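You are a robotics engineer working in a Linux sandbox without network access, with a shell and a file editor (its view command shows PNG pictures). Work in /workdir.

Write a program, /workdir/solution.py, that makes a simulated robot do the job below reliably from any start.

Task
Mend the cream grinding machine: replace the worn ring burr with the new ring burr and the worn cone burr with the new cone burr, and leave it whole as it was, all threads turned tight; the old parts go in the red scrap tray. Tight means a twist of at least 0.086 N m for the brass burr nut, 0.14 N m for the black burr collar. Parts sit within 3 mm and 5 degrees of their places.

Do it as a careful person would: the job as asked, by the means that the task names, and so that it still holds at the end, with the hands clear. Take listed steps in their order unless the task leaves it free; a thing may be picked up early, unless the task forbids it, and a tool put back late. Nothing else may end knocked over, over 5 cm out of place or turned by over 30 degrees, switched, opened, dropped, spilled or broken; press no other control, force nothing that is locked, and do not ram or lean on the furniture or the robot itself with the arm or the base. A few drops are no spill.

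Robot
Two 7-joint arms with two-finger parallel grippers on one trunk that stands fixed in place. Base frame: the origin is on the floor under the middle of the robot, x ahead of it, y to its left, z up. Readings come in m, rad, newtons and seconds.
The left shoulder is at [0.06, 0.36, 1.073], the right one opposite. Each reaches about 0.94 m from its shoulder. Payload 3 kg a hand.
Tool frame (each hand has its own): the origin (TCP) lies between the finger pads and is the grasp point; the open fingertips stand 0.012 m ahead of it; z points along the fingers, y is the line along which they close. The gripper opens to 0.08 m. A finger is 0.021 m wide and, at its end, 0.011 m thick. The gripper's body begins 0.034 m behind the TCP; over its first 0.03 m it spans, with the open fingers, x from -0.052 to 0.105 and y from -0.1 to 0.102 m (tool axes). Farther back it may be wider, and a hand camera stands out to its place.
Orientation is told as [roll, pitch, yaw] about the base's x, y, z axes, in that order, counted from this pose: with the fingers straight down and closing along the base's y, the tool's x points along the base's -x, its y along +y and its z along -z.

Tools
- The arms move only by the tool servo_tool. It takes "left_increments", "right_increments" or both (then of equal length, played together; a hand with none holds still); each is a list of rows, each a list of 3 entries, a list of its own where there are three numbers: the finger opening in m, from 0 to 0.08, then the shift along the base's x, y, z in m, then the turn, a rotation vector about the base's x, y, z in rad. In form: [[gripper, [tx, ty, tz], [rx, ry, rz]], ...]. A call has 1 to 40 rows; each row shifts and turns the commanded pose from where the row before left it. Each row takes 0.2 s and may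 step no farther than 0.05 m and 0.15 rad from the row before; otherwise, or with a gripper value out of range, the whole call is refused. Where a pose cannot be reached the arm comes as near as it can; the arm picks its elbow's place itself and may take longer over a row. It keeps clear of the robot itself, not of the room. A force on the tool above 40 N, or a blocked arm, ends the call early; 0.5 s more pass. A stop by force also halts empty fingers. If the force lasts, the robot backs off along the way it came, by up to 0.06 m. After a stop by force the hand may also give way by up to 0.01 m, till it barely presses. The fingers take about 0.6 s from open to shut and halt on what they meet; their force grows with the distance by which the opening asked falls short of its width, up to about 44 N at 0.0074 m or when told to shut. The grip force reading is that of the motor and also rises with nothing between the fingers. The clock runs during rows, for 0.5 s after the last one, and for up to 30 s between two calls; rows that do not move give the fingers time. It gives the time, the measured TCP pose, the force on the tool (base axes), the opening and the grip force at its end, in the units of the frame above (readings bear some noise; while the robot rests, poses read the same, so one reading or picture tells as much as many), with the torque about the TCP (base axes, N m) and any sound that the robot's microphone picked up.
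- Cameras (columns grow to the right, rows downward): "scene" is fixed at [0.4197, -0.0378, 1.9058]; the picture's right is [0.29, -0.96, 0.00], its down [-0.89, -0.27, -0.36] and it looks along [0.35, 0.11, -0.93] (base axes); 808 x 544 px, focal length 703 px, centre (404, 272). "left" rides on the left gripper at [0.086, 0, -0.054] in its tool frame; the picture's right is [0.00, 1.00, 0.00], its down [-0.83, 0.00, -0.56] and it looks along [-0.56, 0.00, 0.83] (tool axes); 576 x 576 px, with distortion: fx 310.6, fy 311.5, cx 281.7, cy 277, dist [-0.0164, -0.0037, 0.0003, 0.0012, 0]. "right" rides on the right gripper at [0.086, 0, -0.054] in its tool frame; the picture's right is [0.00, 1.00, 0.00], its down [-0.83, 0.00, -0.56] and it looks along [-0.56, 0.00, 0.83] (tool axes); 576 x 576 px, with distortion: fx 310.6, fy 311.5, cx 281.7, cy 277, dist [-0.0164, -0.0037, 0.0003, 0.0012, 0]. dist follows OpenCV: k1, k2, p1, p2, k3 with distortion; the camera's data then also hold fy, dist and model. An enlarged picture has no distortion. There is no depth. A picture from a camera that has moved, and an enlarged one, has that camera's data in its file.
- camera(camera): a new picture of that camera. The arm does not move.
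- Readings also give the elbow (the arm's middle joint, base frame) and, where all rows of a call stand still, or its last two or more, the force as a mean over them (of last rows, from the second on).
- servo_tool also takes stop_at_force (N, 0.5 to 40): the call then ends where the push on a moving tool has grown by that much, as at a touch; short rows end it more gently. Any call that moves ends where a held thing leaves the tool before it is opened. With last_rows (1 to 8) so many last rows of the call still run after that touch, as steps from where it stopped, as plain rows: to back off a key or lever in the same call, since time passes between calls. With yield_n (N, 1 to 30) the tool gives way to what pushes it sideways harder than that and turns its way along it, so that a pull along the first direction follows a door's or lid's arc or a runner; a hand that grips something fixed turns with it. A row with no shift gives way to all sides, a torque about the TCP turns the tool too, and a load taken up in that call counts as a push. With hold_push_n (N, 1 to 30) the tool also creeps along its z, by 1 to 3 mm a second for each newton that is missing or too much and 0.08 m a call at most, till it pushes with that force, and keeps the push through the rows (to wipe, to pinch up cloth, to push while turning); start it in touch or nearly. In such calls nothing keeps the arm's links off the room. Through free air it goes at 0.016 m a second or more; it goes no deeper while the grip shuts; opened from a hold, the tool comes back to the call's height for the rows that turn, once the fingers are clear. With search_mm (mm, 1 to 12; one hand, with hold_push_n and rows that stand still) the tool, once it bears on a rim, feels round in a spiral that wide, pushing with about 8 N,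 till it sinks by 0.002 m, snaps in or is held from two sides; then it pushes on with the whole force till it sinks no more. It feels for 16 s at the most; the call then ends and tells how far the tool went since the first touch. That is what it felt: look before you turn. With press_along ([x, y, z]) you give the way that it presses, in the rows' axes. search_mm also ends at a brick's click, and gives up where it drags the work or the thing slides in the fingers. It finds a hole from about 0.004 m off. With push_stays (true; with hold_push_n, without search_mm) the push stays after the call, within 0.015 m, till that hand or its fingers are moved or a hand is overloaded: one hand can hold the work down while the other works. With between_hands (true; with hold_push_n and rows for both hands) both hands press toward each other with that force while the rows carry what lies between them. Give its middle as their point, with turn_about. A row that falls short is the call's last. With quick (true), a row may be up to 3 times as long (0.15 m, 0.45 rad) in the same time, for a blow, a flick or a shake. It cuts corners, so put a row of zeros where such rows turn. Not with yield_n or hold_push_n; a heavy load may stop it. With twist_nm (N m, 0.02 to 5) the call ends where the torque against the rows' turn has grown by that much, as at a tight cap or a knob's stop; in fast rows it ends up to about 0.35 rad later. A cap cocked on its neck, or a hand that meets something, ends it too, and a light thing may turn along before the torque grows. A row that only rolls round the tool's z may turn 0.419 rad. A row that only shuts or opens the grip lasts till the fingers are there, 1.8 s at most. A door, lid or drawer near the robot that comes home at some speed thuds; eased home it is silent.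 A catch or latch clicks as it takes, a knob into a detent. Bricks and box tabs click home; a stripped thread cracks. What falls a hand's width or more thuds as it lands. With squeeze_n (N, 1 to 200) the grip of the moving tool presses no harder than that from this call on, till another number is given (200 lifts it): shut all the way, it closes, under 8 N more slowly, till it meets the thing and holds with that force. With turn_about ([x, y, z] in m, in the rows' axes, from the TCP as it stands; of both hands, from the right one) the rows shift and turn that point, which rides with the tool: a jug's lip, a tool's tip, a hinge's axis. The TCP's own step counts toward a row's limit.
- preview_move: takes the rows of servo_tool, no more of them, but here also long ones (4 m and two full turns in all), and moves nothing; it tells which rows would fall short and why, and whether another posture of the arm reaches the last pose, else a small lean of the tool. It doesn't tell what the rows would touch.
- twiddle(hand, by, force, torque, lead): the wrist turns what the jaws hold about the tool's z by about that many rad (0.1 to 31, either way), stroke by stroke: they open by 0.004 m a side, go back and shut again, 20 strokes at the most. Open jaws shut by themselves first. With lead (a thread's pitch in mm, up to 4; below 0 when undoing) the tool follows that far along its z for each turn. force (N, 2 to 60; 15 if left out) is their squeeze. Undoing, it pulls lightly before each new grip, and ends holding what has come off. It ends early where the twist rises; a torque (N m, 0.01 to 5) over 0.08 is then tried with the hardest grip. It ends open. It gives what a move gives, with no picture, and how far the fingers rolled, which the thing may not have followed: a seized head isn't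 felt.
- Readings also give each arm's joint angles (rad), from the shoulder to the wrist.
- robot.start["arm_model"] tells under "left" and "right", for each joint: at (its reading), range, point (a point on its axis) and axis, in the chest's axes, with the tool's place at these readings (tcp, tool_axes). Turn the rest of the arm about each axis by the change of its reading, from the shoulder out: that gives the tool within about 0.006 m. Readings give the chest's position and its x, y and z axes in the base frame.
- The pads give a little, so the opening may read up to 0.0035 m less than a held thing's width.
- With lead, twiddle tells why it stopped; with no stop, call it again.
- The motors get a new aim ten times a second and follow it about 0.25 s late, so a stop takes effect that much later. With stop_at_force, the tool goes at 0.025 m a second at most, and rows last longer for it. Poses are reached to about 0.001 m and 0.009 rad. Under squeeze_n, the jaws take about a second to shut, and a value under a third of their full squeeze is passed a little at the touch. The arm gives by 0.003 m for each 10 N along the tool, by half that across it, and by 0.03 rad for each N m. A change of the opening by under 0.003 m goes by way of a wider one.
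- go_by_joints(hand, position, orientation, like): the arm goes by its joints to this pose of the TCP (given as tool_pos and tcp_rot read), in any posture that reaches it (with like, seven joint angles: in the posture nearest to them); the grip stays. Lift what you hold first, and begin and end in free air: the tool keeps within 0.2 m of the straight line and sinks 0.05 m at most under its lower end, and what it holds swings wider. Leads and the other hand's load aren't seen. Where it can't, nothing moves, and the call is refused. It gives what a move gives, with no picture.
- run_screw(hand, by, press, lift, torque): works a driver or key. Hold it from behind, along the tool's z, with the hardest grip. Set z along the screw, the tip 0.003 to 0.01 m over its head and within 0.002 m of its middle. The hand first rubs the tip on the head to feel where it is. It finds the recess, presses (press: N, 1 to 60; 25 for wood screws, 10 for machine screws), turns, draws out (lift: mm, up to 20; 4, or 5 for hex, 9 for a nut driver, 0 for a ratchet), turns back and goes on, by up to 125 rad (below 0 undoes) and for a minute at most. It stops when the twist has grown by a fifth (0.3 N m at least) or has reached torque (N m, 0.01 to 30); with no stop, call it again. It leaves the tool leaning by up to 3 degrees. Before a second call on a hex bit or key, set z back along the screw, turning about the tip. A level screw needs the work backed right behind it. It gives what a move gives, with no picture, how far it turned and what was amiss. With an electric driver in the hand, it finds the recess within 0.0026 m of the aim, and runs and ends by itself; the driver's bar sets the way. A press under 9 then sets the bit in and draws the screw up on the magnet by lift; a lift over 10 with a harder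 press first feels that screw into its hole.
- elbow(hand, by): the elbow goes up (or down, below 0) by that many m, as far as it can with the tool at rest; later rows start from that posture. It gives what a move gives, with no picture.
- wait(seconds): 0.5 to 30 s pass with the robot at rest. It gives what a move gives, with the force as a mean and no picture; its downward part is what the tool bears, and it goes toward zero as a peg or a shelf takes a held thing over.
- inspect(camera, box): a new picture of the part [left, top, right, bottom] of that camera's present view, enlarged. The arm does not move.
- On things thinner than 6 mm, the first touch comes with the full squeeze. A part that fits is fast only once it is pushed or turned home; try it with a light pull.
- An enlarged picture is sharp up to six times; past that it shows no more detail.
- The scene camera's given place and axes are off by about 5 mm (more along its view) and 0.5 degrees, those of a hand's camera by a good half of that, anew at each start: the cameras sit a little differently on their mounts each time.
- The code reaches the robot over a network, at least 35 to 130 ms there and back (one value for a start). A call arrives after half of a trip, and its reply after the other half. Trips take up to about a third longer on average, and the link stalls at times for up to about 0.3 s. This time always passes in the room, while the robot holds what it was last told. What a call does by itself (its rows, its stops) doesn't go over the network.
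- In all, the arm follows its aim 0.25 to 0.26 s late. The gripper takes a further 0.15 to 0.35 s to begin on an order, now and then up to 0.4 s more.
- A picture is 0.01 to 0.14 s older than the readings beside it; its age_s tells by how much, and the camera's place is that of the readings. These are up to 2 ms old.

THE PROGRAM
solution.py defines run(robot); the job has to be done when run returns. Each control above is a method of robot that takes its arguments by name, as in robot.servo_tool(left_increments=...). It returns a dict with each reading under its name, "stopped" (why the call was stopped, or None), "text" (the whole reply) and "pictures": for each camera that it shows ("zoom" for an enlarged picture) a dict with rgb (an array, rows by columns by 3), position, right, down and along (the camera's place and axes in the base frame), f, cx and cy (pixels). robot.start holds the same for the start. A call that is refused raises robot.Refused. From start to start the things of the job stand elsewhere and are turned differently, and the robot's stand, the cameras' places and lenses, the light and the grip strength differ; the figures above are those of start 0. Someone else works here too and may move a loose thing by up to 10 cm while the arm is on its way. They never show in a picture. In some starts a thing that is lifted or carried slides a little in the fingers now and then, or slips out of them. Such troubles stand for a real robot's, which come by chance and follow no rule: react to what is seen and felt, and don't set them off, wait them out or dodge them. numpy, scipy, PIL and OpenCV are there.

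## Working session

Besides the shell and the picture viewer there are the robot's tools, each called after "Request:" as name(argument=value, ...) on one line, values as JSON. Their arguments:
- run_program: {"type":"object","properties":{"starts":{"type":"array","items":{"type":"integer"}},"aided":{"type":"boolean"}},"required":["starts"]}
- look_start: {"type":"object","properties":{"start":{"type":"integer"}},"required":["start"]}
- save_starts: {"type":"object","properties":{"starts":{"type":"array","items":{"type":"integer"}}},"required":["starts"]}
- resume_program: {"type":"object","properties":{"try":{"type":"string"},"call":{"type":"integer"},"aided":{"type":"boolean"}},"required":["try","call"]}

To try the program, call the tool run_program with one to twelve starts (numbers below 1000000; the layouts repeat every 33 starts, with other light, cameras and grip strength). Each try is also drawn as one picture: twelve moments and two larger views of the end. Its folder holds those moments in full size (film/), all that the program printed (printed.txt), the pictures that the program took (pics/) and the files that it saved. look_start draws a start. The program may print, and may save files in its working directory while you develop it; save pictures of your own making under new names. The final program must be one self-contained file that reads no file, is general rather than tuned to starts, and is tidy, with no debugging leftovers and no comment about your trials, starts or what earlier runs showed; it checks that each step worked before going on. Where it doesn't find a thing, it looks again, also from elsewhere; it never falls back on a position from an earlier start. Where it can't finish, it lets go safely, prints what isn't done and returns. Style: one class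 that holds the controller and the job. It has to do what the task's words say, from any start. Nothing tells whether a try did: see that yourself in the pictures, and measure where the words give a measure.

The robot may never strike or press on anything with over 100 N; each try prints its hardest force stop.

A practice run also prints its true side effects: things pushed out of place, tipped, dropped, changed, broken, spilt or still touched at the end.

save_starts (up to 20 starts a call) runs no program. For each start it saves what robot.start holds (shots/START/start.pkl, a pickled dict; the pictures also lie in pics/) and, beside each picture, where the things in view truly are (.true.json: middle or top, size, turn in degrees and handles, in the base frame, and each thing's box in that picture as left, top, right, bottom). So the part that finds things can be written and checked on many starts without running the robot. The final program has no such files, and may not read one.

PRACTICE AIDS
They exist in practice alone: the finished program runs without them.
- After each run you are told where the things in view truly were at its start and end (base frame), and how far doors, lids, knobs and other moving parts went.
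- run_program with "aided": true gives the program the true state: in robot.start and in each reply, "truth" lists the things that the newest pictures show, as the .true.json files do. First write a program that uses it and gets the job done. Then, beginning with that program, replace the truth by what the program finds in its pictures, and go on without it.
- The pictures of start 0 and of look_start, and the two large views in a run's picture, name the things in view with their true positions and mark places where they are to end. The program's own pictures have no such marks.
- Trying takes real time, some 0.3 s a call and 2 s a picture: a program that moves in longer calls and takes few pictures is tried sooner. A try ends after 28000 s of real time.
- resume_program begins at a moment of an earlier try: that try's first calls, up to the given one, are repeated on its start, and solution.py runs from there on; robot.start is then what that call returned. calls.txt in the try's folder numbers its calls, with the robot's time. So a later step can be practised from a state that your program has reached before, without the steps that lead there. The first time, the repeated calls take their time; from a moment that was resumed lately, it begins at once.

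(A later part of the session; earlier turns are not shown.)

```bash
cd /workdir && cat src/05_pictures.py
```

```text
# ---------------------------------------------------------------------- outlines in pictures

def prepared(picture, shift=(0, 0, 0), turn=(0, 0, 0)):
    """A picture without distortion, its camera put right by a shift and a turn in its own axes."""
    rgb, f = picture["rgb"], picture["f"]
    centre = np.array([picture["cx"], picture["cy"]])
    if "dist" in picture:
        lens = [np.array([[f, 0, centre[0]], [0, fy, centre[1]], [0, 0, 1]])
                for fy in (picture["fy"], f)]
        rgb = cv2.undistort(rgb, lens[0], np.array(picture["dist"]), None, lens[1])
    axes = np.array([picture["right"], picture["down"], picture["along"]])
    return dict(rgb=rgb, f=f, centre=centre, edges={}, eye=picture["position"] + shift @ axes,
                axes=Rotation.from_rotvec(turn).as_matrix() @ axes)


def project(view, points):
    """Pixels, as complex numbers, at which the points appear."""
    seen = (points - view["eye"]) @ view["axes"].T
    scale = view["f"] / np.maximum(seen[..., 2], 1e-3)
    return complex(*view["centre"]) + (seen[..., 0] + 1j * seen[..., 1]) * scale


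def on_level(view, pixels, height):
    """The points at this height that appear at the pixels."""
    flat = (np.asarray(pixels) - complex(*view["centre"])) / view["f"]
    rays = np.stack([flat.real, flat.imag, np.ones(flat.shape)], -1) @ view["axes"]
    return view["eye"] + rays * ((height - view["eye"][2]) / np.minimum(rays[..., 2:], -1e-3))


def in_picture(view, pixels, margin=2):
    rows, columns = view["rgb"].shape[:2]
    return (pixels.real > margin) & (pixels.real < columns - margin) \
        & (pixels.imag > margin) & (pixels.imag < rows - margin)


def sample(image, pixels):
    pixels = np.atleast_2d(pixels) - (0.5 + 0.5j)
    return cv2.remap(image, pixels.real.astype(np.float32), pixels.imag.astype(np.float32),
                     cv2.INTER_LINEAR)


def edge_field(view, blur):
    """For each pixel the square of the colour gradient as a complex number: raw, and levelled."""
    if blur not in view["edges"]:
        lab = cv2.cvtColor(view["rgb"].astype(np.float32) / 255, cv2.COLOR_RGB2Lab)
        lab = cv2.GaussianBlur(lab * np.float32([1, 1.4, 1.4]), (0, 0), blur)
        across, down = (cv2.Sobel(lab, -1, k, 1 - k) * (blur / 8) for k in (1, 0))
        raw = np.dstack([(across ** 2 - down ** 2).sum(2), (2 * across * down).sum(2)])
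        size = np.hypot(raw[..., 0], raw[..., 1])
        around = cv2.blur(np.sqrt(size), (int(8 * blur) + 1,) * 2) ** 2
        view["edges"][blur] = raw, raw / (size + around + 0.3)[..., None]
    return view["edges"][blur]


def edge_strength(field, pixels, normals):
    """How strongly the picture changes along the normals (unit complex numbers) at the pixels."""
    found = sample(field, pixels)
    return found[..., 0] * (normals ** 2).real + found[..., 1] * (normals ** 2).imag


def outline(pieces, eye, hiding=()):
    """The visible edges of a stack of round pieces, each given as (kind, height of its foot).

    Gives pairs of points a short way apart along the edges, in the frame of the stack."""
    distance, bearing = np.hypot(*eye[:2]), np.arctan2(eye[1], eye[0])
    step = max(r for kind, _ in pieces for r, _, _ in PROFILES[kind]) / 13000
    marks = []
    for kind, lift in pieces:
        corners = np.array(PROFILES[kind]) * (0.001, 0.001, 1) + (0, lift, 0)
        for k, (r, z, look) in enumerate(corners):
            if look == HIDDEN:
                continue
            angles = np.linspace(0, 2 * np.pi, max(int(2 * np.pi * r / step), 24), endpoint=False)
            before, after = corners[k] - corners[k - 1], corners[(k + 1) % len(corners)] - corners[k]
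            if look == ROUNDED:
                facing = [side[1] * (distance * np.cos(angles - bearing) - r) - side[0] * (eye[2] - z)
                          for side in (before, after)]
                angles = angles[facing[0] * facing[1] < 0]
            marks += [[(r, angle, z), (r, angle + 0.01, z)] for angle in angles]
            flare, rise, change = after
            if look + change != HIDDEN and rise > 0.002:
                limb = (r - flare / rise * (z - eye[2])) / distance
                shares = np.arange(step / 2, rise, step) / rise if abs(limb) < 1 else []
                marks += [[(r + s * flare, bearing + side * np.arccos(limb), z + s * rise)
                           for s in (share, share + 0.01)] for share in shares for side in (-1, 1)]
    r, angle, z = np.moveaxis(np.array(marks), -1, 0)
    marks = np.stack([r * np.cos(angle), r * np.sin(angle), z], -1)
    solid = np.zeros((1100, 200), np.uint8)  # a half section, four pixels to the mm
    for kind, lift in (*pieces, *hiding):
        corners = np.array(PROFILES[kind])[:, :2] + (0, 1000 * lift + 10)
        cv2.fillPoly(solid, [np.round(corners * 4).astype(np.int32)], 1)
    solid = cv2.erode(solid, np.ones((3, 3), np.uint8))
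    towards = eye - marks[:, 0]
    towards /= np.linalg.norm(towards, axis=1, keepdims=True)
    way = marks[:, :1] + towards[:, None] * np.arange(0.001, 0.09, 0.001)[:, None]
    rows = np.clip(np.round(way[..., 2] * 4000 + 40).astype(int), 0, 1099)
    columns = np.minimum(np.round(np.hypot(way[..., 0], way[..., 1]) * 4000).astype(int), 199)
    return marks[~solid[rows, columns].any(1)]


def placed_outline(view, pieces, foot, axis, hiding=()):
    turn = standing(axis)
    return foot + outline(pieces, (view["eye"] - foot) @ turn, hiding) @ turn.T


def in_pixels(view, marks):
    """Pixels and unit normals of an outline."""
    pixels = project(view, marks)
    along = pixels[:, 1] - pixels[:, 0]
    return pixels[:, 0], 1j * along / np.maximum(np.abs(along), 1e-9)


def match(view, marks, shifts, blur):
    """How well the outline, moved by each of the shifts, lies on edges of the picture."""
    _, normals = in_pixels(view, marks)
    field = edge_field(view, blur)[1]
    return np.concatenate([
        edge_strength(field, project(view, marks[:, 0] + shifts[k:k + 4000, None]), normals).mean(1)
        for k in range(0, len(shifts), 4000)])


def nearest_edges(view, marks, reach, blur):
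    """For each point of an outline: the edge within reach (px), its normal and how plain it is."""
    pixels, normals = in_pixels(view, marks)
    steps = np.linspace(-reach, reach, 21)
    probes = pixels[:, None] + normals[:, None] * steps
    raw, levelled = (edge_strength(field, probes, normals[:, None]) for field in edge_field(view, blur))
    raw = np.sqrt(np.maximum(raw, 0))
    peak = (raw[:, 1:-1] > raw[:, :-2]) & (raw[:, 1:-1] >= raw[:, 2:])
    plain = np.where(peak & in_picture(view, probes[:, 1:-1]), np.maximum(levelled[:, 1:-1], 0), 0)
    best = np.argmax(plain * (1 - 0.6 * (steps[1:-1] / reach) ** 2), axis=1)
    each = np.arange(len(best))
    before, at, after = (raw[each, best + k] for k in range(3))
    between = 0.5 * (after - before) / np.maximum(2 * at - before - after, 1e-9)
    offset = steps[best + 1] + np.clip(between, -0.5, 0.5) * (steps[1] - steps[0])
    return pixels + normals * offset, normals, plain[each, best]


def adjust(view, outline_at, guess, spread, reaches):
    """Find the numbers with which outline_at(numbers) lies best on the picture's edges.

    They are expected at zero, give or take spread. Gives them and the share of it that was seen."""
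    numbers, spread = np.array(guess, float), np.array(spread)
    marks = outline_at(numbers)
    pixel_size = np.mean((marks[:, 0] - view["eye"]) @ view["axes"][2]) / view["f"]
    for reach in reaches:
        edges, normals, plain = nearest_edges(view, marks, reach, 1.2 if reach < 7 else 2.5)
        for _ in range(3):
            pixels = project(view, marks[:, 0])
            miss = ((edges - pixels) / normals).real
            slopes = np.array([((project(view, outline_at(numbers + change)[:, 0]) - pixels) / normals).real
                               for change in 1e-4 * np.eye(len(spread))]).T / 1e-4
            weights = plain ** 2 / (1 + (miss / (0.3 * reach)) ** 2)
            weights *= 30 / len(miss) / max(0.00015 / pixel_size, 0.5) ** 2
            numbers += np.linalg.solve((slopes.T * weights) @ slopes + np.diag(spread ** -2.0),
                                       (slopes.T * weights) @ miss - numbers / spread ** 2)
            marks = outline_at(numbers)
    plain = nearest_edges(view, marks, reaches[-1], 1.2)[2]
    return numbers, np.mean(np.clip(plain / 0.4, 0, 1) ** 2)


def coarseness(view, marks):
    """The blur (px) with which to look for an outline, and the step (m) that goes with it."""
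    size = np.std(project(view, marks[:, 0]))
    blur = 5.0 if size > 60 else 2.5 if size > 25 else 1.2
    return blur, 1.3 * blur * np.mean((marks[:, 0] - view["eye"]) @ view["axes"][2]) / view["f"]


def locate(view, pieces, foot, axis, spread, hiding=()):
    """Find a stack near this foot and axis; spread tells how near: sideways, in height, in tilt.

    Gives its foot, its axis and the share of its outline that was seen."""
    turn = standing(axis)
    points = outline(pieces, (view["eye"] - foot) @ turn, hiding)
    if len(points) < 10 or np.mean(in_picture(view, project(view, foot + points[:, 0] @ turn.T))) < 0.3:
        return foot, axis, 0.0
    middle = np.mean(points[:, 0, 2]) * UP
    pivot = foot + turn @ middle

    def leaning(numbers):
        return turn @ Rotation.from_rotvec([*numbers[3:], 0]).as_matrix()

    def placed(numbers, points):
        return pivot + numbers[:3] + (points - middle) @ leaning(numbers).T

    sigmas = np.array(spread)[[0, 0, 1, 2, 2]]
    blur, step = coarseness(view, placed(np.zeros(5), points))
    shifts = lattice(2.5 * sigmas[:3], max(step, (np.prod(5 * sigmas[:3]) / 12000) ** (1 / 3)))
    leans = lattice(2 * sigmas[3:], max(1.2 * step / np.std(points[:, 0], 0).max(), sigmas[3] / 1.01))
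    score = np.array([match(view, placed(np.r_[0, 0, 0, lean], points[::2]), shifts, blur)
                      for lean in (leans if sigmas[3] > 0.05 else [(0, 0)])])
    k, j = np.unravel_index(np.argmax(score - 0.004 * np.sum((shifts / sigmas[:3]) ** 2, 1)), score.shape)
    guess = np.r_[shifts[j], leans[k] if sigmas[3] > 0.05 else (0, 0)]
    for reaches in ((2.4, 2.4, 1.6), (1.6, 1.0, 0.6)):
        points = outline(pieces, middle + (view["eye"] - pivot - guess[:3]) @ leaning(guess), hiding)
        guess, seen = adjust(view, lambda numbers: placed(numbers, points), guess, sigmas,
                             np.maximum(blur * np.array(reaches), 2.0))
    return placed(guess, np.zeros(3)), leaning(guess)[:, 2], seen


def locate_any_way_up(view, kind, middle, spread):
    """Like locate, for a part that may lie in any way about this middle."""
    piece, half = [(kind, 0.0)], SHAPES[kind]["height"] / 2
    blur, step = coarseness(view, placed_outline(view, piece, middle, UP))
    shifts = lattice((2 * spread, 2 * spread, 0.0), max(1.3 * step, spread / 6)) @ view["axes"]
    heights = np.linspace(1, -1, 160)
    bearings = 2.4 * np.arange(160)
    tried = []
    for axis in np.c_[np.sqrt(1 - heights ** 2)[:, None] * np.c_[np.cos(bearings), np.sin(bearings)], heights]:
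        foot = middle - half * axis
        score = match(view, placed_outline(view, piece, foot, axis)[::2], shifts, 1.6 * blur)
        tried.append((score.max() + 0.03 * axis[2], foot + shifts[np.argmax(score)], axis))
    tried.sort(key=lambda each: -each[0])
    found = [locate(view, piece, foot, axis, (0.002, 0.003, 0.09)) for _, foot, axis in tried[:12]]
    foot, axis, _ = max(found, key=lambda each: each[2] + 0.03 * each[1][2])
    return locate(view, piece, foot, axis, (0.002, 0.002, 0.09))


def sweep(view, pieces, middle, halves):
    """The place on a level stretch at which an upright stack fits the picture best."""
    shifts = lattice((0.03, 0.03, 0.0), 0.003)
    best = (-1.0, middle)
    for tile in middle + lattice((*halves, 0.0), 0.06):
        if in_picture(view, project(view, tile + 0.15 * UP), -30):
            score = match(view, placed_outline(view, pieces, tile, UP)[::4], shifts, 1.6)
            best = max(best, (score.max(), tile + shifts[np.argmax(score)]), key=lambda pair: pair[0])
    return best


def rectangle(half_x, half_y, height, shift=0.0):
    """The outline of a level rectangle, without its rounded corners."""
    marks = []
    for side, share in itertools.product((-1, 1), np.linspace(-0.85, 0.85, 24)):
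        marks.append([(shift + side * half_x, s * half_y, height) for s in (share, share + 0.01)])
        marks.append([(shift + s * half_x, side * half_y, height) for s in (share, share + 0.01)])
    return np.array(marks)


def fit_flat(views, marks, middle, halves, yaws):
    """The place and yaw at which an outline that stands level fits the pictures best."""
    shifts = lattice((*halves, 0.0), 0.003)
    for blur in (2.5, 1.2):
        outlines = [middle + marks @ turned(yaw).T for yaw in yaws]
        score = np.array([sum(match(view, each, shifts, blur) for view in views) for each in outlines])
        k, j = np.unravel_index(np.argmax(score), score.shape)
        middle, yaw = middle + shifts[j], yaws[k]
        shifts, yaws = lattice((0.004, 0.004, 0.0), 0.001), yaw + np.linspace(-1, 1, 9) * (yaws[1] - yaws[0])
    return middle, yaw, score.max()


def tint(rgb):
    """Brightness, redness and blueness, as logarithms."""
    red, green, blue = np.moveaxis(np.log(rgb.astype(np.float32) + 8), -1, 0)
    return np.stack([green, red - green, blue - green], -1)


def covered(view, points):
    """A mask of the pixels inside the hull of the points."""
    pixels = project(view, points)
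    mask = np.zeros(view["rgb"].shape[:2], np.uint8)
    cv2.fillConvexPoly(mask, cv2.convexHull(np.c_[pixels.real, pixels.imag].astype(np.int32)), 1)
    return mask > 0


def blobs(likeness, radius):
    """Indices and scores of the round patches of this radius (in cells), the best first."""
    means = []
    for size in (int(radius), int(1.8 * radius)):
        disc = cv2.getStructuringElement(cv2.MORPH_ELLIPSE, (2 * size + 1,) * 2).astype(np.float32)
        means.append(cv2.filter2D(likeness, -1, disc / disc.sum()))
    score = 1.9 * means[0] - 2.0 * means[1]
    peaks = (score == cv2.dilate(score, np.ones((2 * int(radius) + 1,) * 2))) & (score > 0.03)
    return sorted(zip(np.flatnonzero(peaks), score[peaks]), key=lambda pair: -pair[1])


def mount_error(sightings):
    """From several sightings (view, point) of one point: the point, and what is amiss with the
    camera's place and axes."""
    first = sightings[0][1]
    slopes, misses = [np.diag(1 / np.repeat([0.05, 0.003, 0.007], 3))], [np.zeros(9)]
    for view, point in sightings:
        seen = view["axes"] @ (point - view["eye"])
        ray = seen / np.linalg.norm(seen)
        weight = (np.eye(3) - 0.7 * np.outer(ray, ray)) / (0.0006 * np.linalg.norm(seen))
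        slopes.append(weight @ np.hstack([view["axes"], -np.eye(3), np.cross(np.eye(3), seen).T]))
        misses.append(weight @ view["axes"] @ (point - first))
    found = np.linalg.lstsq(np.vstack(slopes), np.concatenate(misses), rcond=None)[0]
    return first + found[:3], found[3:6], found[6:]


class BurrChange:
    """Drives the robot through the job."""

    def __init__(self, robot):
        self.robot = robot
        self.now = dict(robot.start)
        chest = np.array(self.now["chest position"])
        self.shoulder = {h: chest + self.now["arm_model"][h]["point"][0] for h in HANDS}
        self.rest = {h: np.r_[self.shoulder[h] + [0.36, 0.05 * side, 0.03], 0, 0, 0]
                     for h, side in zip(HANDS, (1, -1))}
        self.lens = {camera: prepared(picture) for camera, picture in self.now["pictures"].items()}
        self.mount_error = {camera: (np.zeros(3), np.zeros(3)) for camera in self.lens}
        self.board_tint = {}
        self.aim = {h: self.measured(h) for h in HANDS}
        self.mount = {h: ((self.lens[h]["eye"] - self.aim[h][:3]) @ tool_axes(self.aim[h]),
                          self.lens[h]["axes"] @ tool_axes(self.aim[h])) for h in HANDS}
        self.opening = {h: 0.08 for h in HANDS}
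        self.held = {h: None for h in HANDS}
        self.in_hand = {}  # foot and axis of the held part, in the tool frame
        self.machine = self.board = self.tray = None
        self.machine_yaw = self.board_yaw = self.tray_yaw = self.hopper_yaw = 0.0
        self.fitted = list(OLD_BUILD)
        self.perched = {}  # foot of a part that is on the shaft but not home or not tight
        self.loose = {}  # foot and axis of the parts that lie about
        self.blocked = []  # points at which something unforeseen was felt
```

```bash
cd /workdir && cat src/10_motion.py src/20_plan.py
```

```text
    # ------------------------------------------------------------------ moving

    def azimuth(self, hand, place):
        offset = np.asarray(place)[..., :2] - self.shoulder[hand][:2]
        return np.arctan2(offset[..., 1], offset[..., 0])

    def measured(self, hand):
        """The hand's pose as read, with the yaw unwrapped by the last joint."""
        pose = np.r_[self.now[hand + "_tool_pos"], self.now[hand + "_tcp_rot"]]
        last_joint = self.now[hand + "_joint angles"][6]
        rough = self.azimuth(hand, pose) + (last_joint if hand == "left" else -last_joint)
        pose[5] += 2 * np.pi * np.round((rough - pose[5]) / (2 * np.pi))
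        return pose

    def servo(self, hand, poses, **options):
        """Play one row for each pose. Returns why the arm stopped short, or None."""
        for first in range(0, len(poses), 40):
            way = np.array([self.aim[hand], *poses[first:first + 40]])
            shifts = np.diff(np.round(way[:, :3], 4), axis=0)
            turns = (rotation(way[1:]) * rotation(way[:-1]).inv()).as_rotvec()
            rows = [[self.opening[hand], np.round(s, 4).tolist(), np.round(t, 5).tolist()]
                    for s, t in zip(shifts, turns)]
            reply = self.robot.servo_tool(**{hand + "_increments": rows}, **options)
            self.now.update(reply)
            stop = reply["stopped"] or ("out of reach" if "out of reach" in reply["text"] else None)
            if not stop:
                self.aim[hand] = way[-1]
                continue
            here = self.measured(hand)
            line = way[-1] - way[0]
            if "row's line" in stop and np.any(line[:3]):
                here = way[0] + line * ((here - way[0])[:3] @ line[:3]) / (line[:3] @ line[:3])
            self.aim[hand] = here
            return stop
        return None

    def travel(self, hand, goals, speed=0.2, turn=0.14, settle=1, **options):
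        """Go straight from goal to goal, then stand still for some rows."""
        poses, at = [], self.aim[hand]
        for goal in np.atleast_2d(goals):
            change = goal - at
            rows = max(np.linalg.norm(change[:3]) / (speed * ROW_TIME),
                       np.linalg.norm(change[3:]) / turn)
            rows = int(np.ceil(rows - 1e-6))
            poses += [at + change * (k + 1) / rows for k in range(rows)]
            at = goal
        return self.servo(hand, poses + [at] * settle, **options)

    def feel(self, hand, height, force=3.0, speed=0.012):
        """Go up or down by this height. True if the hand met something on the way."""
        goal = raised(self.aim[hand], height)
        return self.travel(hand, goal, speed, settle=0, stop_at_force=force) is not None

    def home_in(self, hand, goal, tolerance):
        self.travel(hand, goal, speed=0.08, settle=2)
        self.trim(hand, goal, tolerance)

    def trim(self, hand, goal, tolerance):
        """Steer the measured pose onto the goal in spite of the friction in the joints."""
        for gain in (0.8, 0.6, 0.6, 0.5):
            error = goal - self.measured(hand)
            if np.linalg.norm(error[:2]) < tolerance and np.abs(error[2:5]).max() < 0.008 \
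                    and abs(error[2]) < 0.001:
                break
            self.travel(hand, self.aim[hand] + gain * error)

    def set_fingers(self, hand, opening, **options):
        self.opening[hand] = float(np.clip(opening, 0.0, 0.08))
        self.servo(hand, [self.aim[hand]], **options)
        return self.now[hand + "_width"]

    def grip(self, hand, name, squeeze=30):
        """Shut the fingers. True if what they hold is as wide as the part."""
        self.set_fingers(hand, 0.0, squeeze_n=squeeze)
        for _ in range(3):
            if self.now[hand + "_grasp_force"] > 0.6 * min(squeeze, 30):
                break
            self.servo(hand, [self.aim[hand]] * 2)
        return self.holds(hand, name)

    def holds(self, hand, name):
        return abs(self.now[hand + "_width"] - shape_of(name)["width"]) < 0.004

    def release(self, hand):
        if self.held[hand] == "hopper":
            self.hopper_yaw += self.aim[hand][5]
        self.held[hand] = None
        self.set_fingers(hand, self.now[hand + "_width"] + 0.012)

    def force(self, hand):
        """The mean force on the resting tool."""
        self.servo(hand, [self.aim[hand]] * 3)
        return np.array(self.now[hand + "_mean force"])

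    def feel_round(self, hand, width):
        """Press the held part down lightly and feel for the way in."""
        self.servo(hand, [self.aim[hand]] * 2, hold_push_n=8, search_mm=width)
        self.aim[hand] = self.measured(hand)

    # ------------------------------------------------------------------ room and reach

    def wrist(self, hand, poses):
        """Where the wrist is when it is turned towards the shoulder."""
        along = tool_axes(poses)[..., 2]
        flange = poses[..., :3] - WRIST_BACK * along
        inward = self.shoulder[hand] - flange
        inward -= along * np.sum(inward * along, -1, keepdims=True)
        return flange + WRIST_SIDE * inward / np.linalg.norm(inward, axis=-1, keepdims=True)

    def reach(self, hand, poses):
        """How much arm length is to spare in each pose."""
        return ARM_LENGTH - np.linalg.norm(self.wrist(hand, poses) - self.shoulder[hand], axis=-1)

    def within_reach(self, hand, poses):
        """The poses, drawn towards the shoulder as far as needed."""
        poses = np.array(poses)
        inward = self.shoulder[hand][:2] - poses[..., :2]
        inward /= np.linalg.norm(inward, axis=-1, keepdims=True)
        for _ in range(5):
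            poses[..., :2] += inward * np.maximum(0.003 - self.reach(hand, poses), 0)[..., None]
        return poses

    def fitters(self):
        """The hands that can work straight over the shaft."""
        poses = np.array([[*raised(self.machine, height), 0, 0, 0] for height in (0.13, 0.225)])
        return [hand for hand in HANDS if self.reach(hand, poses).min() > 0.004]

    def turns_of(self, hand, place, count=23):
        return self.azimuth(hand, place) + np.linspace(*YAW_RANGE[hand], count)

    @staticmethod
    def hand_points(poses, opening):
        """Points on the fingers and on the rest of the hand, for each pose."""
        fingers = [(x, side * (opening / 2 + thick * part), z)
                   for z, thick in ((FINGER_TIP, 0.011), (-0.008, 0.017), (-0.022, 0.027))
                   for x in (-0.0105, 0.0, 0.0105) for side in (-1, 1) for part in (0, 1)]
        axes = np.swapaxes(tool_axes(poses), 1, 2)
        return [poses[:, None, :3] + points @ axes for points in (np.array(fingers), HAND_BODY)]

    def ground(self, points):
        """The height of the table, the board, the tray's floor or the machine at each point."""
        level = np.full(np.shape(points)[:-1], self.machine[2])
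        if self.board is not None:
            level[~within(points, self.board, self.board_yaw, BOARD_HALF)] -= BOARD_THICKNESS
        if self.tray is not None:
            level[within(points, self.tray, self.tray_yaw, TRAY_HALF)] = self.tray[2] + TRAY_FLOOR
        for middle, halves, yaw, _, top in self.machine_boxes()[1::-1]:
            level[within(points, middle, yaw, halves)] = top
        return level

    def machine_boxes(self):
        return [(self.machine + turned(self.machine_yaw) @ ((a + b) / 2, (c + d) / 2, 0),
                 ((b - a) / 2, (d - c) / 2), self.machine_yaw, 0, self.machine[2] + top)
                for a, b, c, d, top in MACHINE_BOXES]

    def obstacles(self, without=()):
        """Upright rounded boxes: middle, half sizes, yaw, rounding and top."""
        found = self.machine_boxes()
        found += [(self.machine, (0, 0), 0, radius, self.machine[2] + top)
                  for radius, top in ((0.028, 0.122), (0.004, 0.149))]
        parts = {name: (raised(self.machine, shape_of(name)["seat"]), UP) for name in self.fitted}
        parts.update({name: (foot, UP) for name, foot in self.perched.items()}, **self.loose)
        for name, (foot, axis) in parts.items():
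            if name not in without:
                shape = shape_of(name)
                found += [(end, (0, 0), 0, shape["radius"], end[2] + shape["radius"] * np.hypot(*axis[:2]))
                          for end in (foot, foot + axis * shape["height"])]
        if self.tray is not None:
            for k, side in itertools.product((0, 1), (-1, 1)):
                halves, offset = np.array(TRAY_HALF), np.zeros(3)
                offset[k], halves[k] = side * (halves[k] - 0.002), 0.002
                found.append((self.tray + turned(self.tray_yaw) @ offset, halves, self.tray_yaw, 0,
                              self.tray[2] + TRAY_HEIGHT))
        found += [(point, (0, 0), 0, 0.035, point[2]) for point in self.blocked]
        behind_board = self.machine + turned(self.machine_yaw) @ (0.72, 0, 0)
        return found + [(behind_board, (0.5, 2.0), self.machine_yaw, 0, self.machine[2] + 0.26)]

    @staticmethod
    def distance(points, obstacles):
        """Signed distance from each point to the nearest obstacle."""
        nearest = np.full(points.shape[:-1], np.inf)
        for middle, halves, yaw, rounding, top in obstacles:
            outside = np.abs((points - middle) @ turned(yaw))[..., :2] - halves
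            flat = np.hypot(*np.moveaxis(np.maximum(outside, 0), -1, 0)) - rounding \
                + np.minimum(outside.max(-1), 0)
            above = points[..., 2] - top
            nearest = np.minimum(nearest, np.hypot(np.maximum(flat, 0), np.maximum(above, 0))
                                 + np.minimum(np.maximum(flat, above), 0))
        return nearest

    def room(self, hand, poses, opening, target=None, load=None):
        """The least gap between the arm (with its load) and the things round it, for each pose.

        The hand may touch the target."""
        poses = np.atleast_2d(poses)
        fingers, body = self.hand_points(poses, opening)
        others = self.obstacles(without=(target, load))
        footing = self.ground(self.loose[target][0]) if target in self.loose else 0.0
        higher = [obstacle for obstacle in others if obstacle[-1] > footing + 0.001]
        gaps = [self.distance(fingers, higher).min(1), self.distance(body, others).min(1),
                body[..., 2].min(1) - self.machine[2]]
        wrist = self.wrist(hand, poses)[:, None]
        elbow = self.shoulder[hand] + (wrist - self.shoulder[hand]) * 0.4 + 0.04 * UP
        forearm = wrist + (elbow - wrist) * np.linspace(0, 0.6, 5)[:, None]
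        gaps.append(self.distance(forearm, others).min(1) - 0.075)
        if load:
            shape = shape_of(load)
            angles = np.linspace(0, 2 * np.pi, 12, endpoint=False)
            rim = np.c_[np.cos(angles), np.sin(angles), 0 * angles] * shape["radius"]
            rim = np.vstack([rim, [0, 0, 0]]) - shape["grip"] * UP
            gaps.append(self.distance(poses[:, None, :3] + rim, others).min(1))
        return np.min(gaps, 0)

    def poses_at(self, hand, name, foot, tilts=UPRIGHT):
        """Poses in which the hand holds a part that stands at this foot."""
        shape = shape_of(name)
        poses = np.array([[*raised(foot, shape["grip"]), *tilt, yaw]
                          for tilt in tilts for yaw in self.turns_of(hand, foot)])
        poses[:, 2] += 0.007 * np.abs(np.sin(poses[:, 4]))
        tips = self.hand_points(poses, shape["width"] + 0.02)[0][..., 2].min(1)
        return raised(poses, np.maximum(foot[2] + 0.002 - tips, 0))

    def handiest(self, hand, poses, opening, target=None, load=None, cost=None):
        """The best of the poses: (merit, pose), or None if none will do."""
        if cost is None:
            cost = np.abs(poses[:, 3:5]) @ (0.05, 0.03) + 0.004 * poses[:, 3:5].any(1)
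        spare = np.minimum(self.reach(hand, poses), self.reach(hand, raised(poses, 0.06)))
        poses, cost, spare = (each[spare > 0.004] for each in (poses, cost, spare))
        if not len(poses):
            return None
        room = self.room(hand, poses, opening, target, load)
        merit = np.minimum(room, 0.018) + 0.3 * np.minimum(spare, 0.015) - cost \
            - 0.0006 * np.abs(poses[:, 5] - self.azimuth(hand, poses))
        merit[room < 0.003] = -np.inf
        best = np.argmax(merit)
        return (merit[best], poses[best]) if np.isfinite(merit[best]) else None

    def pick_pose(self, hand, name):
        """How the hand can best get at a loose part: (merit, pose), or None."""
        shape = shape_of(name)
        foot, axis = self.loose[name]
        opening = shape["width"] + 0.02
        if lean_of(axis) > 0.1:
            return self.righting_pose(hand, name)
        for tilts in (UPRIGHT, PITCHED, LEANING):
            option = self.handiest(hand, self.poses_at(hand, name, foot, tilts), opening, name)
            if option and option[0] > (0.009 if tilts is UPRIGHT else 0.0):
                break
        return option

    def righting_pose(self, hand, name):
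        """How to grip a part that leans or lies, so that a turn about the closing line rights it."""
        shape = shape_of(name)
        foot, axis = self.loose[name]
        opening = shape["width"] + 0.02
        low, high = self.turns_of(hand, foot, 2)
        poses, askew = [], []
        for half_turns in range(-3, 4):
            yaw = np.arctan2(axis[1], axis[0]) + np.pi * half_turns
            lean = lean_of(axis) * (-1) ** half_turns
            for pitch in (np.clip(lean, -0.8, 0.8), *np.linspace(-0.8, 0.8, 17)):
                if low < yaw < high:
                    poses.append([0, 0, 0, 0, pitch, yaw])
                    askew.append(lean - pitch)
        poses, askew = np.array(poses), np.array(askew)
        poses[:, :3] = foot + (shape["grip"] - 0.006) * axis - 0.006 * tool_axes(poses)[..., 2]
        tips = self.hand_points(poses, opening)[0]
        lift = np.maximum(np.max(self.ground(tips) + 0.002 - tips[..., 2], 1), 0)
        poses[:, 2] += lift
        remains = np.abs(askew + np.clip(-askew, *LOW_PITCH_RANGE))
        return self.handiest(hand, poses, opening, target=name,
                             cost=0.015 * np.abs(askew) + 0.004 * (askew != 0) + 0.03 * remains + lift)

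    def wall_pose(self, hand, name):
        """How the hand best pinches the near wall of a hollow part: (least gap, pose), or None."""
        shape = shape_of(name)
        foot, axis = self.loose[name]
        if "bore" not in shape or lean_of(axis) > 0.1:
            return None
        turns = self.poses_at(hand, name, foot, lattice((0.5, 0.5), 0.16))[:, 3:]
        for step in (0.1, 0.05, 0.025, 0.012, 0.006):
            poses = np.c_[0 * turns, turns]
            closing, along = np.moveaxis(tool_axes(poses), -1, 0)[1:]
            closing = closing * np.sign(closing @ (self.shoulder[hand] - foot))[:, None]
            poses[:, :3] = raised(foot, shape["height"] - 0.006) - FINGER_TIP * along \
                + WALL_OPENING / 2 * closing + (shape["bore"] - 0.007) * closing * (1, 1, 0)
            gaps = np.min([self.reach(hand, poses), self.room(hand, poses, WALL_OPENING, name),
                           self.hand_points(poses, WALL_OPENING)[0][..., 2].min(1) - foot[2]], 0)
            best = np.argsort(0.001 * np.abs(turns[:, :2]).sum(1) - np.minimum(gaps, 0.01))[:10]
            turns = (turns[best, None] + lattice((1, 1, 1), 1) * step).reshape(-1, 3)
        gap, pose = gaps[best[0]], poses[best[0]]
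        return (gap, pose) if gap > 0 and self.drag_way(hand, name, pose) is not None else None

    def drag_way(self, hand, name, pose):
        """The shift by which the hand, from this pose, takes a part out into the open."""
        foot = self.loose[name][0]
        spots, merit = self.spot_merits(name, [hand])
        others = self.obstacles(without=(name,))
        for k in np.argsort(np.linalg.norm(spots - foot, axis=1) - 2 * merit):
            shifts = np.linspace(0, 1, 12)[:, None] * (spots[k] - foot)
            poses = pose + np.c_[shifts, 0 * shifts]
            gaps = np.array([self.distance(foot + shifts + 0.005 * UP, others) - shape_of(name)["radius"],
                             self.reach(hand, poses), self.room(hand, poses, WALL_OPENING, name)])
            if np.all(gaps >= np.minimum(gaps[:, :1], 0.005) - 0.0002):
                return shifts[-1]
        return None

    def righting_pitches(self, hand):
        """Pitches of the tool at which the held part can be set down, the best first."""
        axis = self.in_hand[hand][1]
        askew = np.arctan2(-axis[0], -axis[2])
        if abs(askew) < 0.1:
            return [0.0, -0.15, 0.15]
        best = np.clip(-askew, *LOW_PITCH_RANGE)
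        return [best, best + 0.2 * np.sign(askew), best - 0.2 * np.sign(askew)]

    def bare_board(self, name, gap):
        """Places on the board at which a part stands this far from all else."""
        radius = shape_of(name)["radius"]
        halves = np.array(BOARD_HALF) - radius - 0.01
        spots = self.board + lattice((*halves, 0.0), 0.012) @ turned(self.board_yaw).T
        spots = spots[~within(spots, self.tray, self.tray_yaw, TRAY_HALF)]
        gaps = self.distance(raised(spots, 0.005), self.obstacles(without=(name,))) - radius
        return spots[gaps > gap], gaps[gaps > gap]

    def spot_merits(self, name, takers):
        """Places to set a part down at, and how well each keeps it out of the way."""
        shape = shape_of(name)
        spots, gaps = self.bare_board(name, 0.012)
        merit = np.minimum(gaps, 0.075) - 0.1 * np.linalg.norm(spots - self.machine, axis=1)
        for other, (foot, _) in self.loose.items():
            if other == name or (self.in_tray(other) and name != "hopper"):
                continue
            wanted = 0.17 if "hopper" in (name, other) else 0.1
            merit -= 0.5 * np.maximum(wanted - np.linalg.norm(spots - foot, axis=1), 0)
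            options = [option for option in (self.pick_pose(h, other) for h in HANDS) if option]
            if options and not self.in_tray(other):
                pose = max(options, key=lambda option: option[0])[1]
                points = np.hstack(self.hand_points(pose[None], 0.08))[0]
                points = points[points[:, 2] < self.machine[2] + shape["height"] + 0.01]
                near = np.linalg.norm(spots[:, None, :2] - points[:, :2], axis=2).min(1, initial=1)
                merit[near < shape["radius"] + 0.015] -= 0.1
        tcp = np.c_[raised(spots, shape["grip"]), np.zeros((len(spots), 3))]
        spare = {hand: self.reach(hand, tcp) for hand in HANDS}
        if len(self.fitters()) == 1 and name in OLD_BUILD and name in NEW_BUILD:
            merit -= np.maximum(np.minimum(*spare.values()) + 0.04, 0)  # where burrs change hands
        merit[np.max([spare[hand] for hand in takers], 0) < 0.012] -= 1.0
        return spots, merit

    def free_spot(self, hand, name, takers):
        """The pose in which to set the held part down so that one of the takers can fetch it."""
        shape = shape_of(name)
        opening = shape["width"] + 0.02
        spots, merit = self.spot_merits(name, takers)
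        options = []
        for rank, pitch in enumerate(self.righting_pitches(hand)):
            found = 0
            for k in np.argsort(-merit):
                poses = self.poses_at(hand, name, spots[k], [(0.0, pitch)])
                here = self.handiest(hand, poses, opening, name)
                if here is None:
                    continue
                later = [self.handiest(h, self.poses_at(h, name, spots[k]), opening, name)
                         for h in takers]
                later = max([option[0] for option in later if option], default=-0.25)
                options.append((merit[k] + 2 * (here[0] + later) - 0.1 * (rank > 0), here[1]))
                found += 1 if later > -0.25 else 0.1
                if found >= 12:
                    break
            if options and max(option[0] for option in options) > -0.1:
                break
        return max(options, key=lambda option: option[0])[1] if options else None

    def tray_pose(self, hand, name):
        """The pose in which to set a worn part into the tray, or None if there is none."""
        shape = shape_of(name)
        opening = shape["width"] + 0.012
        pitch = self.righting_pitches(hand)[0]
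        first = not any(self.in_tray(other) for other in self.loose)
        options = []
        for spot in lattice((0.019, 0.037, 0.0), 0.009):
            foot = raised(self.tray + turned(self.tray_yaw) @ spot, TRAY_FLOOR)
            poses = self.poses_at(hand, name, foot, [(r, p + pitch) for r, p in SLIGHT])
            option = self.handiest(hand, poses, opening, load=name)
            if option:
                options.append((option[0] + first * abs(spot[1]), option[1]))
        return max(options, key=lambda option: option[0])[1] if options else None

    def in_tray(self, name):
        if name not in self.loose:
            return False
        foot, axis = self.loose[name]
        middle = foot + axis * shape_of(name)["height"] / 2
        return within(middle, self.tray, self.tray_yaw, np.array(TRAY_HALF) - 0.012)

    def go(self, hand, goal, target=None):
        """Rise as high as needed, cross over and sink to the goal. False if that was cut short."""
        other = HANDS[hand == "left"]
        if np.linalg.norm(self.aim[other][:3] - self.rest[other][:3]) > 0.02 \
                and goal is not self.rest[hand]:
            self.go(other, self.rest[other])
        start, load = self.aim[hand], self.held[hand]
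        share = np.linspace(0, 1, 25)[:, None]
        opening = max(self.opening[hand], self.now[hand + "_width"])
        at_ends = self.room(hand, np.array([start, goal]), opening, target, load)
        for level in np.arange(min(start[2], goal[2]), self.machine[2] + 0.45, 0.01):
            ends = np.array([start, goal])
            ends[:, 2] = np.maximum(ends[:, 2], level)
            ends = self.within_reach(hand, ends)
            line = ends[0] + share * (ends[1] - ends[0])
            way = self.within_reach(hand, line)
            progress = share[:, 0] * np.linalg.norm((ends[1] - ends[0]) * [1, 1, 0, 0.1, 0.1, 0.1])
            needed = np.minimum(at_ends[0] + 0.3 * progress, at_ends[1] + 0.3 * progress[::-1])
            if np.all(self.room(hand, way, opening, target, load) >= np.minimum(needed - 0.001, 0.018)):
                break
        way = ends if np.allclose(way, line, atol=0.001) else way[::3]
        if load is None:
            return self.travel(hand, [*way, goal], speed=0.22, settle=2) is None
        stop = self.travel(hand, way, speed=0.15, settle=0) or self.travel(hand, goal, 0.06, settle=2)
        return stop is None and self.holds(hand, load)
```

```bash
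cd /workdir && cat src/30_see.py
```

```text
    # ------------------------------------------------------------------ seeing

    def view(self, camera, reply):
        """The picture in a reply. A hand's camera is placed by the reading of that hand."""
        self.now.update(reply)
        picture = dict(reply["pictures"].get("zoom") or reply["pictures"][camera])
        if camera in HANDS:
            picture["position"] = self.lens_at(camera, self.measured(camera))["eye"]
        return dict(prepared(picture, *self.mount_error[camera]), camera=camera)

    def picture(self, camera):
        return self.view(camera, self.robot.camera(camera=camera))

    def lens_at(self, hand, pose):
        """The hand's camera as it stands in this pose."""
        place, axes = self.mount[hand]
        return dict(self.lens[hand], eye=pose[:3] + tool_axes(pose) @ place,
                    axes=axes @ tool_axes(pose).T)

    def close_up(self, camera, middle, radius):
        """An enlarged picture of a ball round a point, or of what lies nearest to it."""
        lens = self.lens_at(camera, self.measured(camera)) if camera in HANDS else self.lens[camera]
        rows, columns = lens["rgb"].shape[:2]
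        pixel = project(lens, middle)
        half = np.clip(lens["f"] * radius / abs((middle - lens["eye"]) @ lens["axes"][2]), 48, 270)
        x, y = np.clip([pixel.real, pixel.imag], half, [columns - half, rows - half])
        box = [int(edge) for edge in (x - half, y - half, x + half, y + half)]
        return self.view(camera, self.robot.inspect(camera=camera, box=box))

    def view_pose(self, hand, point, distance, pitch, yaw, aside=0.0):
        """The pose in which the camera has the point ahead of it, or this angle aside."""
        pose = np.array([0, 0, 0, 0, pitch, yaw], float)
        lens = self.lens_at(hand, pose)
        pose[:3] = point - lens["eye"] - distance * np.array([np.sin(aside), 0, np.cos(aside)]) @ lens["axes"]
        return pose

    def in_sight(self, eye, point, without=()):
        """Whether nothing stands between the eye and a point."""
        way = point + (eye - point) * np.linspace(0, 0.6, 40)[:, None]
        return self.distance(way, self.obstacles(without)[:-1]).min() > 0

    def look_over(self, hand, point, distance):
        """Take the hand to where it has a free view of the point. False if it can't."""
        poses = np.array([self.view_pose(hand, point, distance, pitch, self.azimuth(hand, point) + yaw)
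                          for yaw in (0, -0.9, 0.9, -1.7, 1.7, sum(YAW_RANGE[hand]) * 2)
                          for pitch in (0.3, 0.55)])
        fit = (self.reach(hand, poses) > 0.005) & (self.room(hand, poses, 0.08) > 0.03)
        for pose in poses[fit]:
            if self.in_sight(self.lens_at(hand, pose)["eye"], raised(point, 0.03)):
                self.opening[hand] = 0.08
                return self.go(hand, pose)
        return False

    def find_machine(self):
        """Get a first idea of where the machine stands."""
        stack = stack_of(("collar", "hopper"))
        for attempt, level in enumerate((0.75, 0.75, 0.72, 0.78)):
            sightings = [(*sweep(self.picture(camera), stack, np.array([0.72, 0, level]), (0.25, 0.45)),
                          camera) for camera in self.lens]
            for _, foot, camera in sorted(sightings, key=lambda sighting: -sighting[0]):
                view = self.close_up(camera, raised(foot, 0.16), 0.09)
                foot, _, seen = locate(view, stack, foot, UP, (0.005, 0.008, 0.001))
                if seen > 0.6:
                    self.machine = foot
                    return
            for hand, side in zip(HANDS, (1, -1)):
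                pose = [0.5, side * (0.22 + 0.04 * attempt), 1.2, 0, 0, -side * 0.25 * (attempt + 1)]
                self.travel(hand, np.array(pose), settle=2)
        raise RuntimeError("the machine is nowhere to be seen")

    def calibration_poses(self, hand, point, count):
        """Poses from which a look at the point tells most about the camera's mount."""
        poses = np.array([self.view_pose(hand, point, *view) for view in itertools.product(
            (0.17, 0.25), (-0.3, 0.0, 0.4), self.azimuth(hand, point) + np.linspace(-1.8, 1.8, 7),
            (-0.3, 0.0, 0.3))])
        poses = poses[(self.reach(hand, poses) > 0.01) & (self.room(hand, poses, 0.08) > 0.025)]
        gains = []
        for pose in poses:
            lens = self.lens_at(hand, pose)
            seen = lens["axes"] @ (point - lens["eye"])
            slope = np.hstack([lens["axes"], np.eye(3), 2 * np.cross(np.eye(3), seen)])
            slope *= np.array([[1.0], [1.0], [0.15]]) / seen[2]
            gains.append(slope.T @ slope)
        known, chosen = np.eye(9) * 0.02, []
        for _ in range(count):
            k = int(np.argmin([np.trace(np.linalg.inv(known + gain)) for gain in gains]))
            known, gains[k] = known + gains[k], 0 * gains[k]
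            chosen.append(poses[k])
        return chosen

    def calibrate(self, hand):
        """Look at the hopper from many sides. Puts the camera right; gives the machine's foot."""
        stack = stack_of(("collar", "hopper"))
        foot, sightings = self.machine, []
        poses = self.calibration_poses(hand, raised(foot, 0.18), 10)
        overview = self.view_pose(hand, raised(foot, 0.17), 0.3, 0.0, self.azimuth(hand, foot))
        for pose in [overview, *sorted(poses[:6], key=lambda pose: pose[5]), *poses[6:]]:
            if pose is not overview:
                pose[:3] += foot - self.machine
            self.go(hand, self.within_reach(hand, pose))
            doubt = 0.005 if sightings else 0.01
            view = self.close_up(hand, raised(foot, 0.17), 0.06 + 2.5 * doubt)
            found, _, seen = locate(view, stack, foot, UP, (doubt, doubt, 0.0001))
            if seen > 0.6:
                foot, _, _ = locate(view, stack, found, UP, (0.003, 0.003, 0.0001))
                sightings.append((view, raised(foot, 0.17)))
            if len(sightings) == 7:
                middle, *self.mount_error[hand] = mount_error(sightings)
                return raised(middle, -0.17)
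        raise RuntimeError(f"the {hand} camera does not make out the machine")

    def survey(self):
        """Find the machine, the board, the tray and the new burrs."""
        self.find_machine()
        feet, views = [], []
        for hand, side in zip(HANDS, (1, -1)):
            feet.append(self.calibrate(hand))
            self.machine = np.mean(feet, 0)
            pose = self.view_pose(hand, self.machine + [0.02, 0.17 * side, 0], 0.4, 0.3, 0.0)
            self.go(hand, self.within_reach(hand, pose))
            views.append(self.picture(hand))
        body = np.vstack([rectangle(0.049, 0.049, 0.111), rectangle(0.07, 0.0525, 0.012, -0.018)])
        self.machine_yaw = fit_flat(views, body, self.machine, (0, 0), np.radians(range(-180, 180, 4)))[1]
        self.board, self.board_yaw, seen = fit_flat(
            views, rectangle(*BOARD_HALF, 0.0), self.machine, (0.08, 0.12),
            self.machine_yaw + np.linspace(-0.1, 0.1, 9))
        if seen < 0.5:
            raise RuntimeError("the board cannot be made out")
        for view in views:
            pixels = project(view, self.board + lattice((0.12, 0.3, 0.0), 0.01) @ turned(self.board_yaw).T)
            colours = sample(view["rgb"], pixels[in_picture(view, pixels)])[0]
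            self.board_tint[view["camera"]] = np.median(tint(colours), 0)
        if not any(self.spot_tray(view) for view in views[::-1]):
            self.take_stock()
        for name in ("new ring", "new cone"):
            self.search(name)

    def take_stock(self):
        """See anew where the tray and the loose parts are."""
        if not any(self.spot_tray(self.picture(hand)) for hand in self.viewpoints(self.tray)):
            raise RuntimeError("the scrap tray is nowhere to be seen")
        for name, (foot, _) in list(self.loose.items()):
            self.search(name, foot)
        self.blocked = []

    def spot_tray(self, view):
        """Look for the red tray in a picture. True if it is there."""
        red = (tint(view["rgb"]) - self.board_tint[view["camera"]])[..., 1] > 0.45
        _, _, sizes, middles = cv2.connectedComponentsWithStats(red.astype(np.uint8))
        for k in 1 + np.argsort(-sizes[1:, cv2.CC_STAT_AREA])[:2]:
            guess = raised(on_level(view, complex(*middles[k]), self.machine[2] + 0.015), -0.015)
            rim = rectangle(*np.array(TRAY_HALF) - 0.0015, TRAY_HEIGHT)
            middle, yaw, seen = fit_flat([view], rim, guess, (0.03, 0.03), np.radians(range(-90, 90, 4)))
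            if seen > 0.45:
                self.tray, self.tray_yaw = middle, yaw
                return True
        return False

    def likeness(self, view, name):
        """For each pixel, how like the part's its colour is."""
        mean, spread = TINTS[name.split()[0]]
        apart = (tint(view["rgb"]) - self.board_tint[view["camera"]] - mean) / spread
        return np.exp(-0.5 * np.sum(apart ** 2, -1)).astype(np.float32)

    def has_colour(self, view, name, foot, axis):
        """Whether the picture has the part's colour where it would show the part."""
        mask = covered(view, surface(name, foot, axis))
        return mask.any() and self.likeness(view, name)[mask].mean() > 0.08

    def look_at(self, hand, name, foot, axis, doubt):
        """Look closely for a loose part near this place. True if it is there."""
        shape, piece = shape_of(name), [(kind_of(name), 0.0)]
        middle = foot + axis * shape["height"] / 2
        view = self.close_up(hand, middle, np.hypot(shape["radius"], shape["height"] / 2) + 3 * doubt)
        found = locate(view, piece, foot, axis, (doubt, 0.002, 0.05))
        expected = np.linalg.norm(found[0] - foot) < 0.003 and name in self.loose
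        if found[2] < 0.8 and self.has_colour(view, name, foot, axis):
            other = locate_any_way_up(view, kind_of(name), middle, doubt)
            if other[2] > max(found[2] + 0.08, 0.65) and self.has_colour(view, name, *other[:2]):
                found = other
        foot, axis, seen = found
        if seen < (0.45 if expected else 0.65) or not self.has_colour(view, name, foot, axis):
            return False
        if kind_of(name) == "ring" and axis[2] < 0:
            foot, axis = foot + axis * shape["height"], -axis
        if lean_of(axis) < 0.1 and abs(foot[2] - self.ground(foot)) < 0.005:
            foot[2] = self.ground(foot)
            foot, axis = locate(view, piece, foot, UP, (0.002, 0.0005, 0.001))[0], UP
        self.loose[name] = (foot, axis)
        return True

    def spot_part(self, hand, name):
        """Look for a loose part anywhere in the hand's view. True if it is there."""
        shape = shape_of(name)
        view = self.picture(hand)
        halves = np.array(BOARD_HALF) + (0.12, 0.2)
        spots = self.board + lattice((*halves, 0.0), 0.002) @ turned(self.board_yaw).T
        spots[:, 2] = self.ground(spots)
        pixels = project(view, raised(spots, shape["height"] / 2)).reshape(2 * int(halves[0] / 0.002) + 1, -1)
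        others = self.obstacles(without=(name,))[:-1]
        ranked = []
        for k, score in blobs(sample(self.likeness(view, name), pixels), shape["radius"] / 0.002)[:25]:
            middle = raised(spots[k], shape["height"] / 2)
            if self.distance(middle, others) > 0.004 and self.in_sight(view["eye"], middle, (name,)):
                marks = placed_outline(view, [(kind_of(name), 0.0)], spots[k], UP)
                shifts = lattice((0.009, 0.009, 0.0), 0.0015)
                fit = match(view, marks, shifts, 1.2)
                ranked.append((score + fit.max(), spots[k] + 0.5 * shifts[np.argmax(fit)]))
        ranked.sort(key=lambda pair: -pair[0])
        return any(self.look_at(hand, name, foot, UP, 0.006) for _, foot in ranked[:3])

    def viewpoints(self, near=None):
        """Take a hand to one good view after another, and give that hand each time."""
        looks = [] if near is None else [(near, 0.3)]
        looks += [(self.board + turned(self.board_yaw) @ (x, y, 0), distance) for x, y, distance in (
            (0, 0.17, 0.38), (0, -0.17, 0.38), (0.1, 0, 0.3), (-0.14, 0, 0.3), (0.08, 0.1, 0.26),
            (-0.05, 0.1, 0.26), (0, -0.1, 0.26), (0, 0.36, 0.32), (0, -0.36, 0.32))]
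        for point, distance in looks:
            for hand in sorted(HANDS, key=lambda h: np.linalg.norm(self.shoulder[h] - point)):
                if self.look_over(hand, point, distance):
                    yield hand
                    break

    def search(self, name, near=None):
        """Look everywhere for a part, first where it was last."""
        last = self.loose.pop(name, None)
        for hand in self.viewpoints(near):
            if (last and self.look_at(hand, name, *last, 0.004)) or self.spot_part(hand, name):
                return
            last = None
        raise RuntimeError(f"the {name} is nowhere to be seen")

    def look_at_machine(self, hand, name, doubt=0.0015, aside=0.0):
        """A close picture of the machine's top, from over a part that is or may be on it."""
        shape = shape_of(name)
        top = shape["seat"] + shape["height"]
        pose = np.r_[raised(self.machine, max(top, 0.15) + 0.035 + 4 * doubt), 0, 0,
                     self.azimuth(hand, self.machine) + aside]
        self.set_fingers(hand, 0.08)
        self.go(hand, self.within_reach(hand, pose))
        half = (max(top, 0.165) - 0.112) / 2
        return self.close_up(hand, raised(self.machine, 0.112 + half), half + 0.02 + 3 * doubt)

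    def place_machine(self, hand):
        """Measure the machine's place anew. True if it shows the parts that it is thought to."""
        pieces = stack_of(self.fitted[3:]) or BARE_MACHINE + stack_of(self.fitted)
        for doubt, aside in ((0.0015, 0.0), (0.005, 0.8), (0.035, -0.8), (0.0015, 0.4)):
            view = self.look_at_machine(hand, (self.fitted or ["cone"])[-1], doubt, aside)
            foot, _, seen = locate(view, pieces, self.machine, UP, (doubt, 0.0003, 0.0001))
            if seen > 0.6:
                self.machine = np.r_[foot[:2], self.machine[2]]
                if doubt < 0.01:
                    return True
        print("the machine is hard to make out")
        return False

    def find_on_machine(self, hand, name, secured=False):
        """Look whether a part is on the machine. If it is home and was secured, it is fitted."""
        shape, piece = shape_of(name), [(kind_of(name), 0.0)]
        view = self.look_at_machine(hand, name)
        home = raised(self.machine, shape["seat"])
        sightings = []
        for lift in np.arange(0, shape["clear"] - shape["seat"], 0.008):
            below = [(kind, seat - shape["seat"] - lift)
                     for kind, seat in BARE_MACHINE + stack_of(self.fitted)]
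            found = locate(view, piece, raised(home, lift), UP,
                           (0.002, 0.003, 0.09) if lift else (0.001, 0.002, 0.04), below)
            if found[0][2] > home[2] - 0.003 \
                    and (found[2] > 0.8 or self.has_colour(view, name, *found[:2])):
                sightings.append(found)
                if found[2] > 0.8:
                    break
        foot, axis, seen = max(sightings, key=lambda found: found[2], default=(home, UP, 0.0))
        self.perched.pop(name, None)
        if seen < 0.58:
            return self.look_at(hand, name, raised(self.machine, 0.115), UP, 0.018)
        if secured and np.linalg.norm(foot - home) < 0.002 and lean_of(axis) < 0.06:
            self.fitted.append(name)
        else:
            self.perched[name] = foot
        return True

    def look_in_hand(self, hand, name):
        """Measure how the held part sits in the fingers. Gives its foot and its axis."""
        shape, piece = shape_of(name), [(kind_of(name), 0.0)]
        pose = self.measured(hand)
        axes = tool_axes(pose)
        foot, axis = pose[:3] + axes @ self.in_hand[hand][0], axes @ self.in_hand[hand][1]
        middle = foot + axis * shape["height"] / 2
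        view = self.close_up(hand, middle, np.hypot(shape["radius"], shape["height"] / 2) + 0.012)
        found = locate(view, piece, foot, axis, (0.002, 0.003, 0.05))
        if found[2] < 0.7:
            found = max(found, locate(view, piece, foot, axis, (0.004, 0.005, 0.15)), key=lambda f: f[2])
        if found[2] > 0.55:
            foot, axis, _ = found
            self.in_hand[hand] = ((foot - pose[:3]) @ axes, axis @ axes)
        return foot, axis
```

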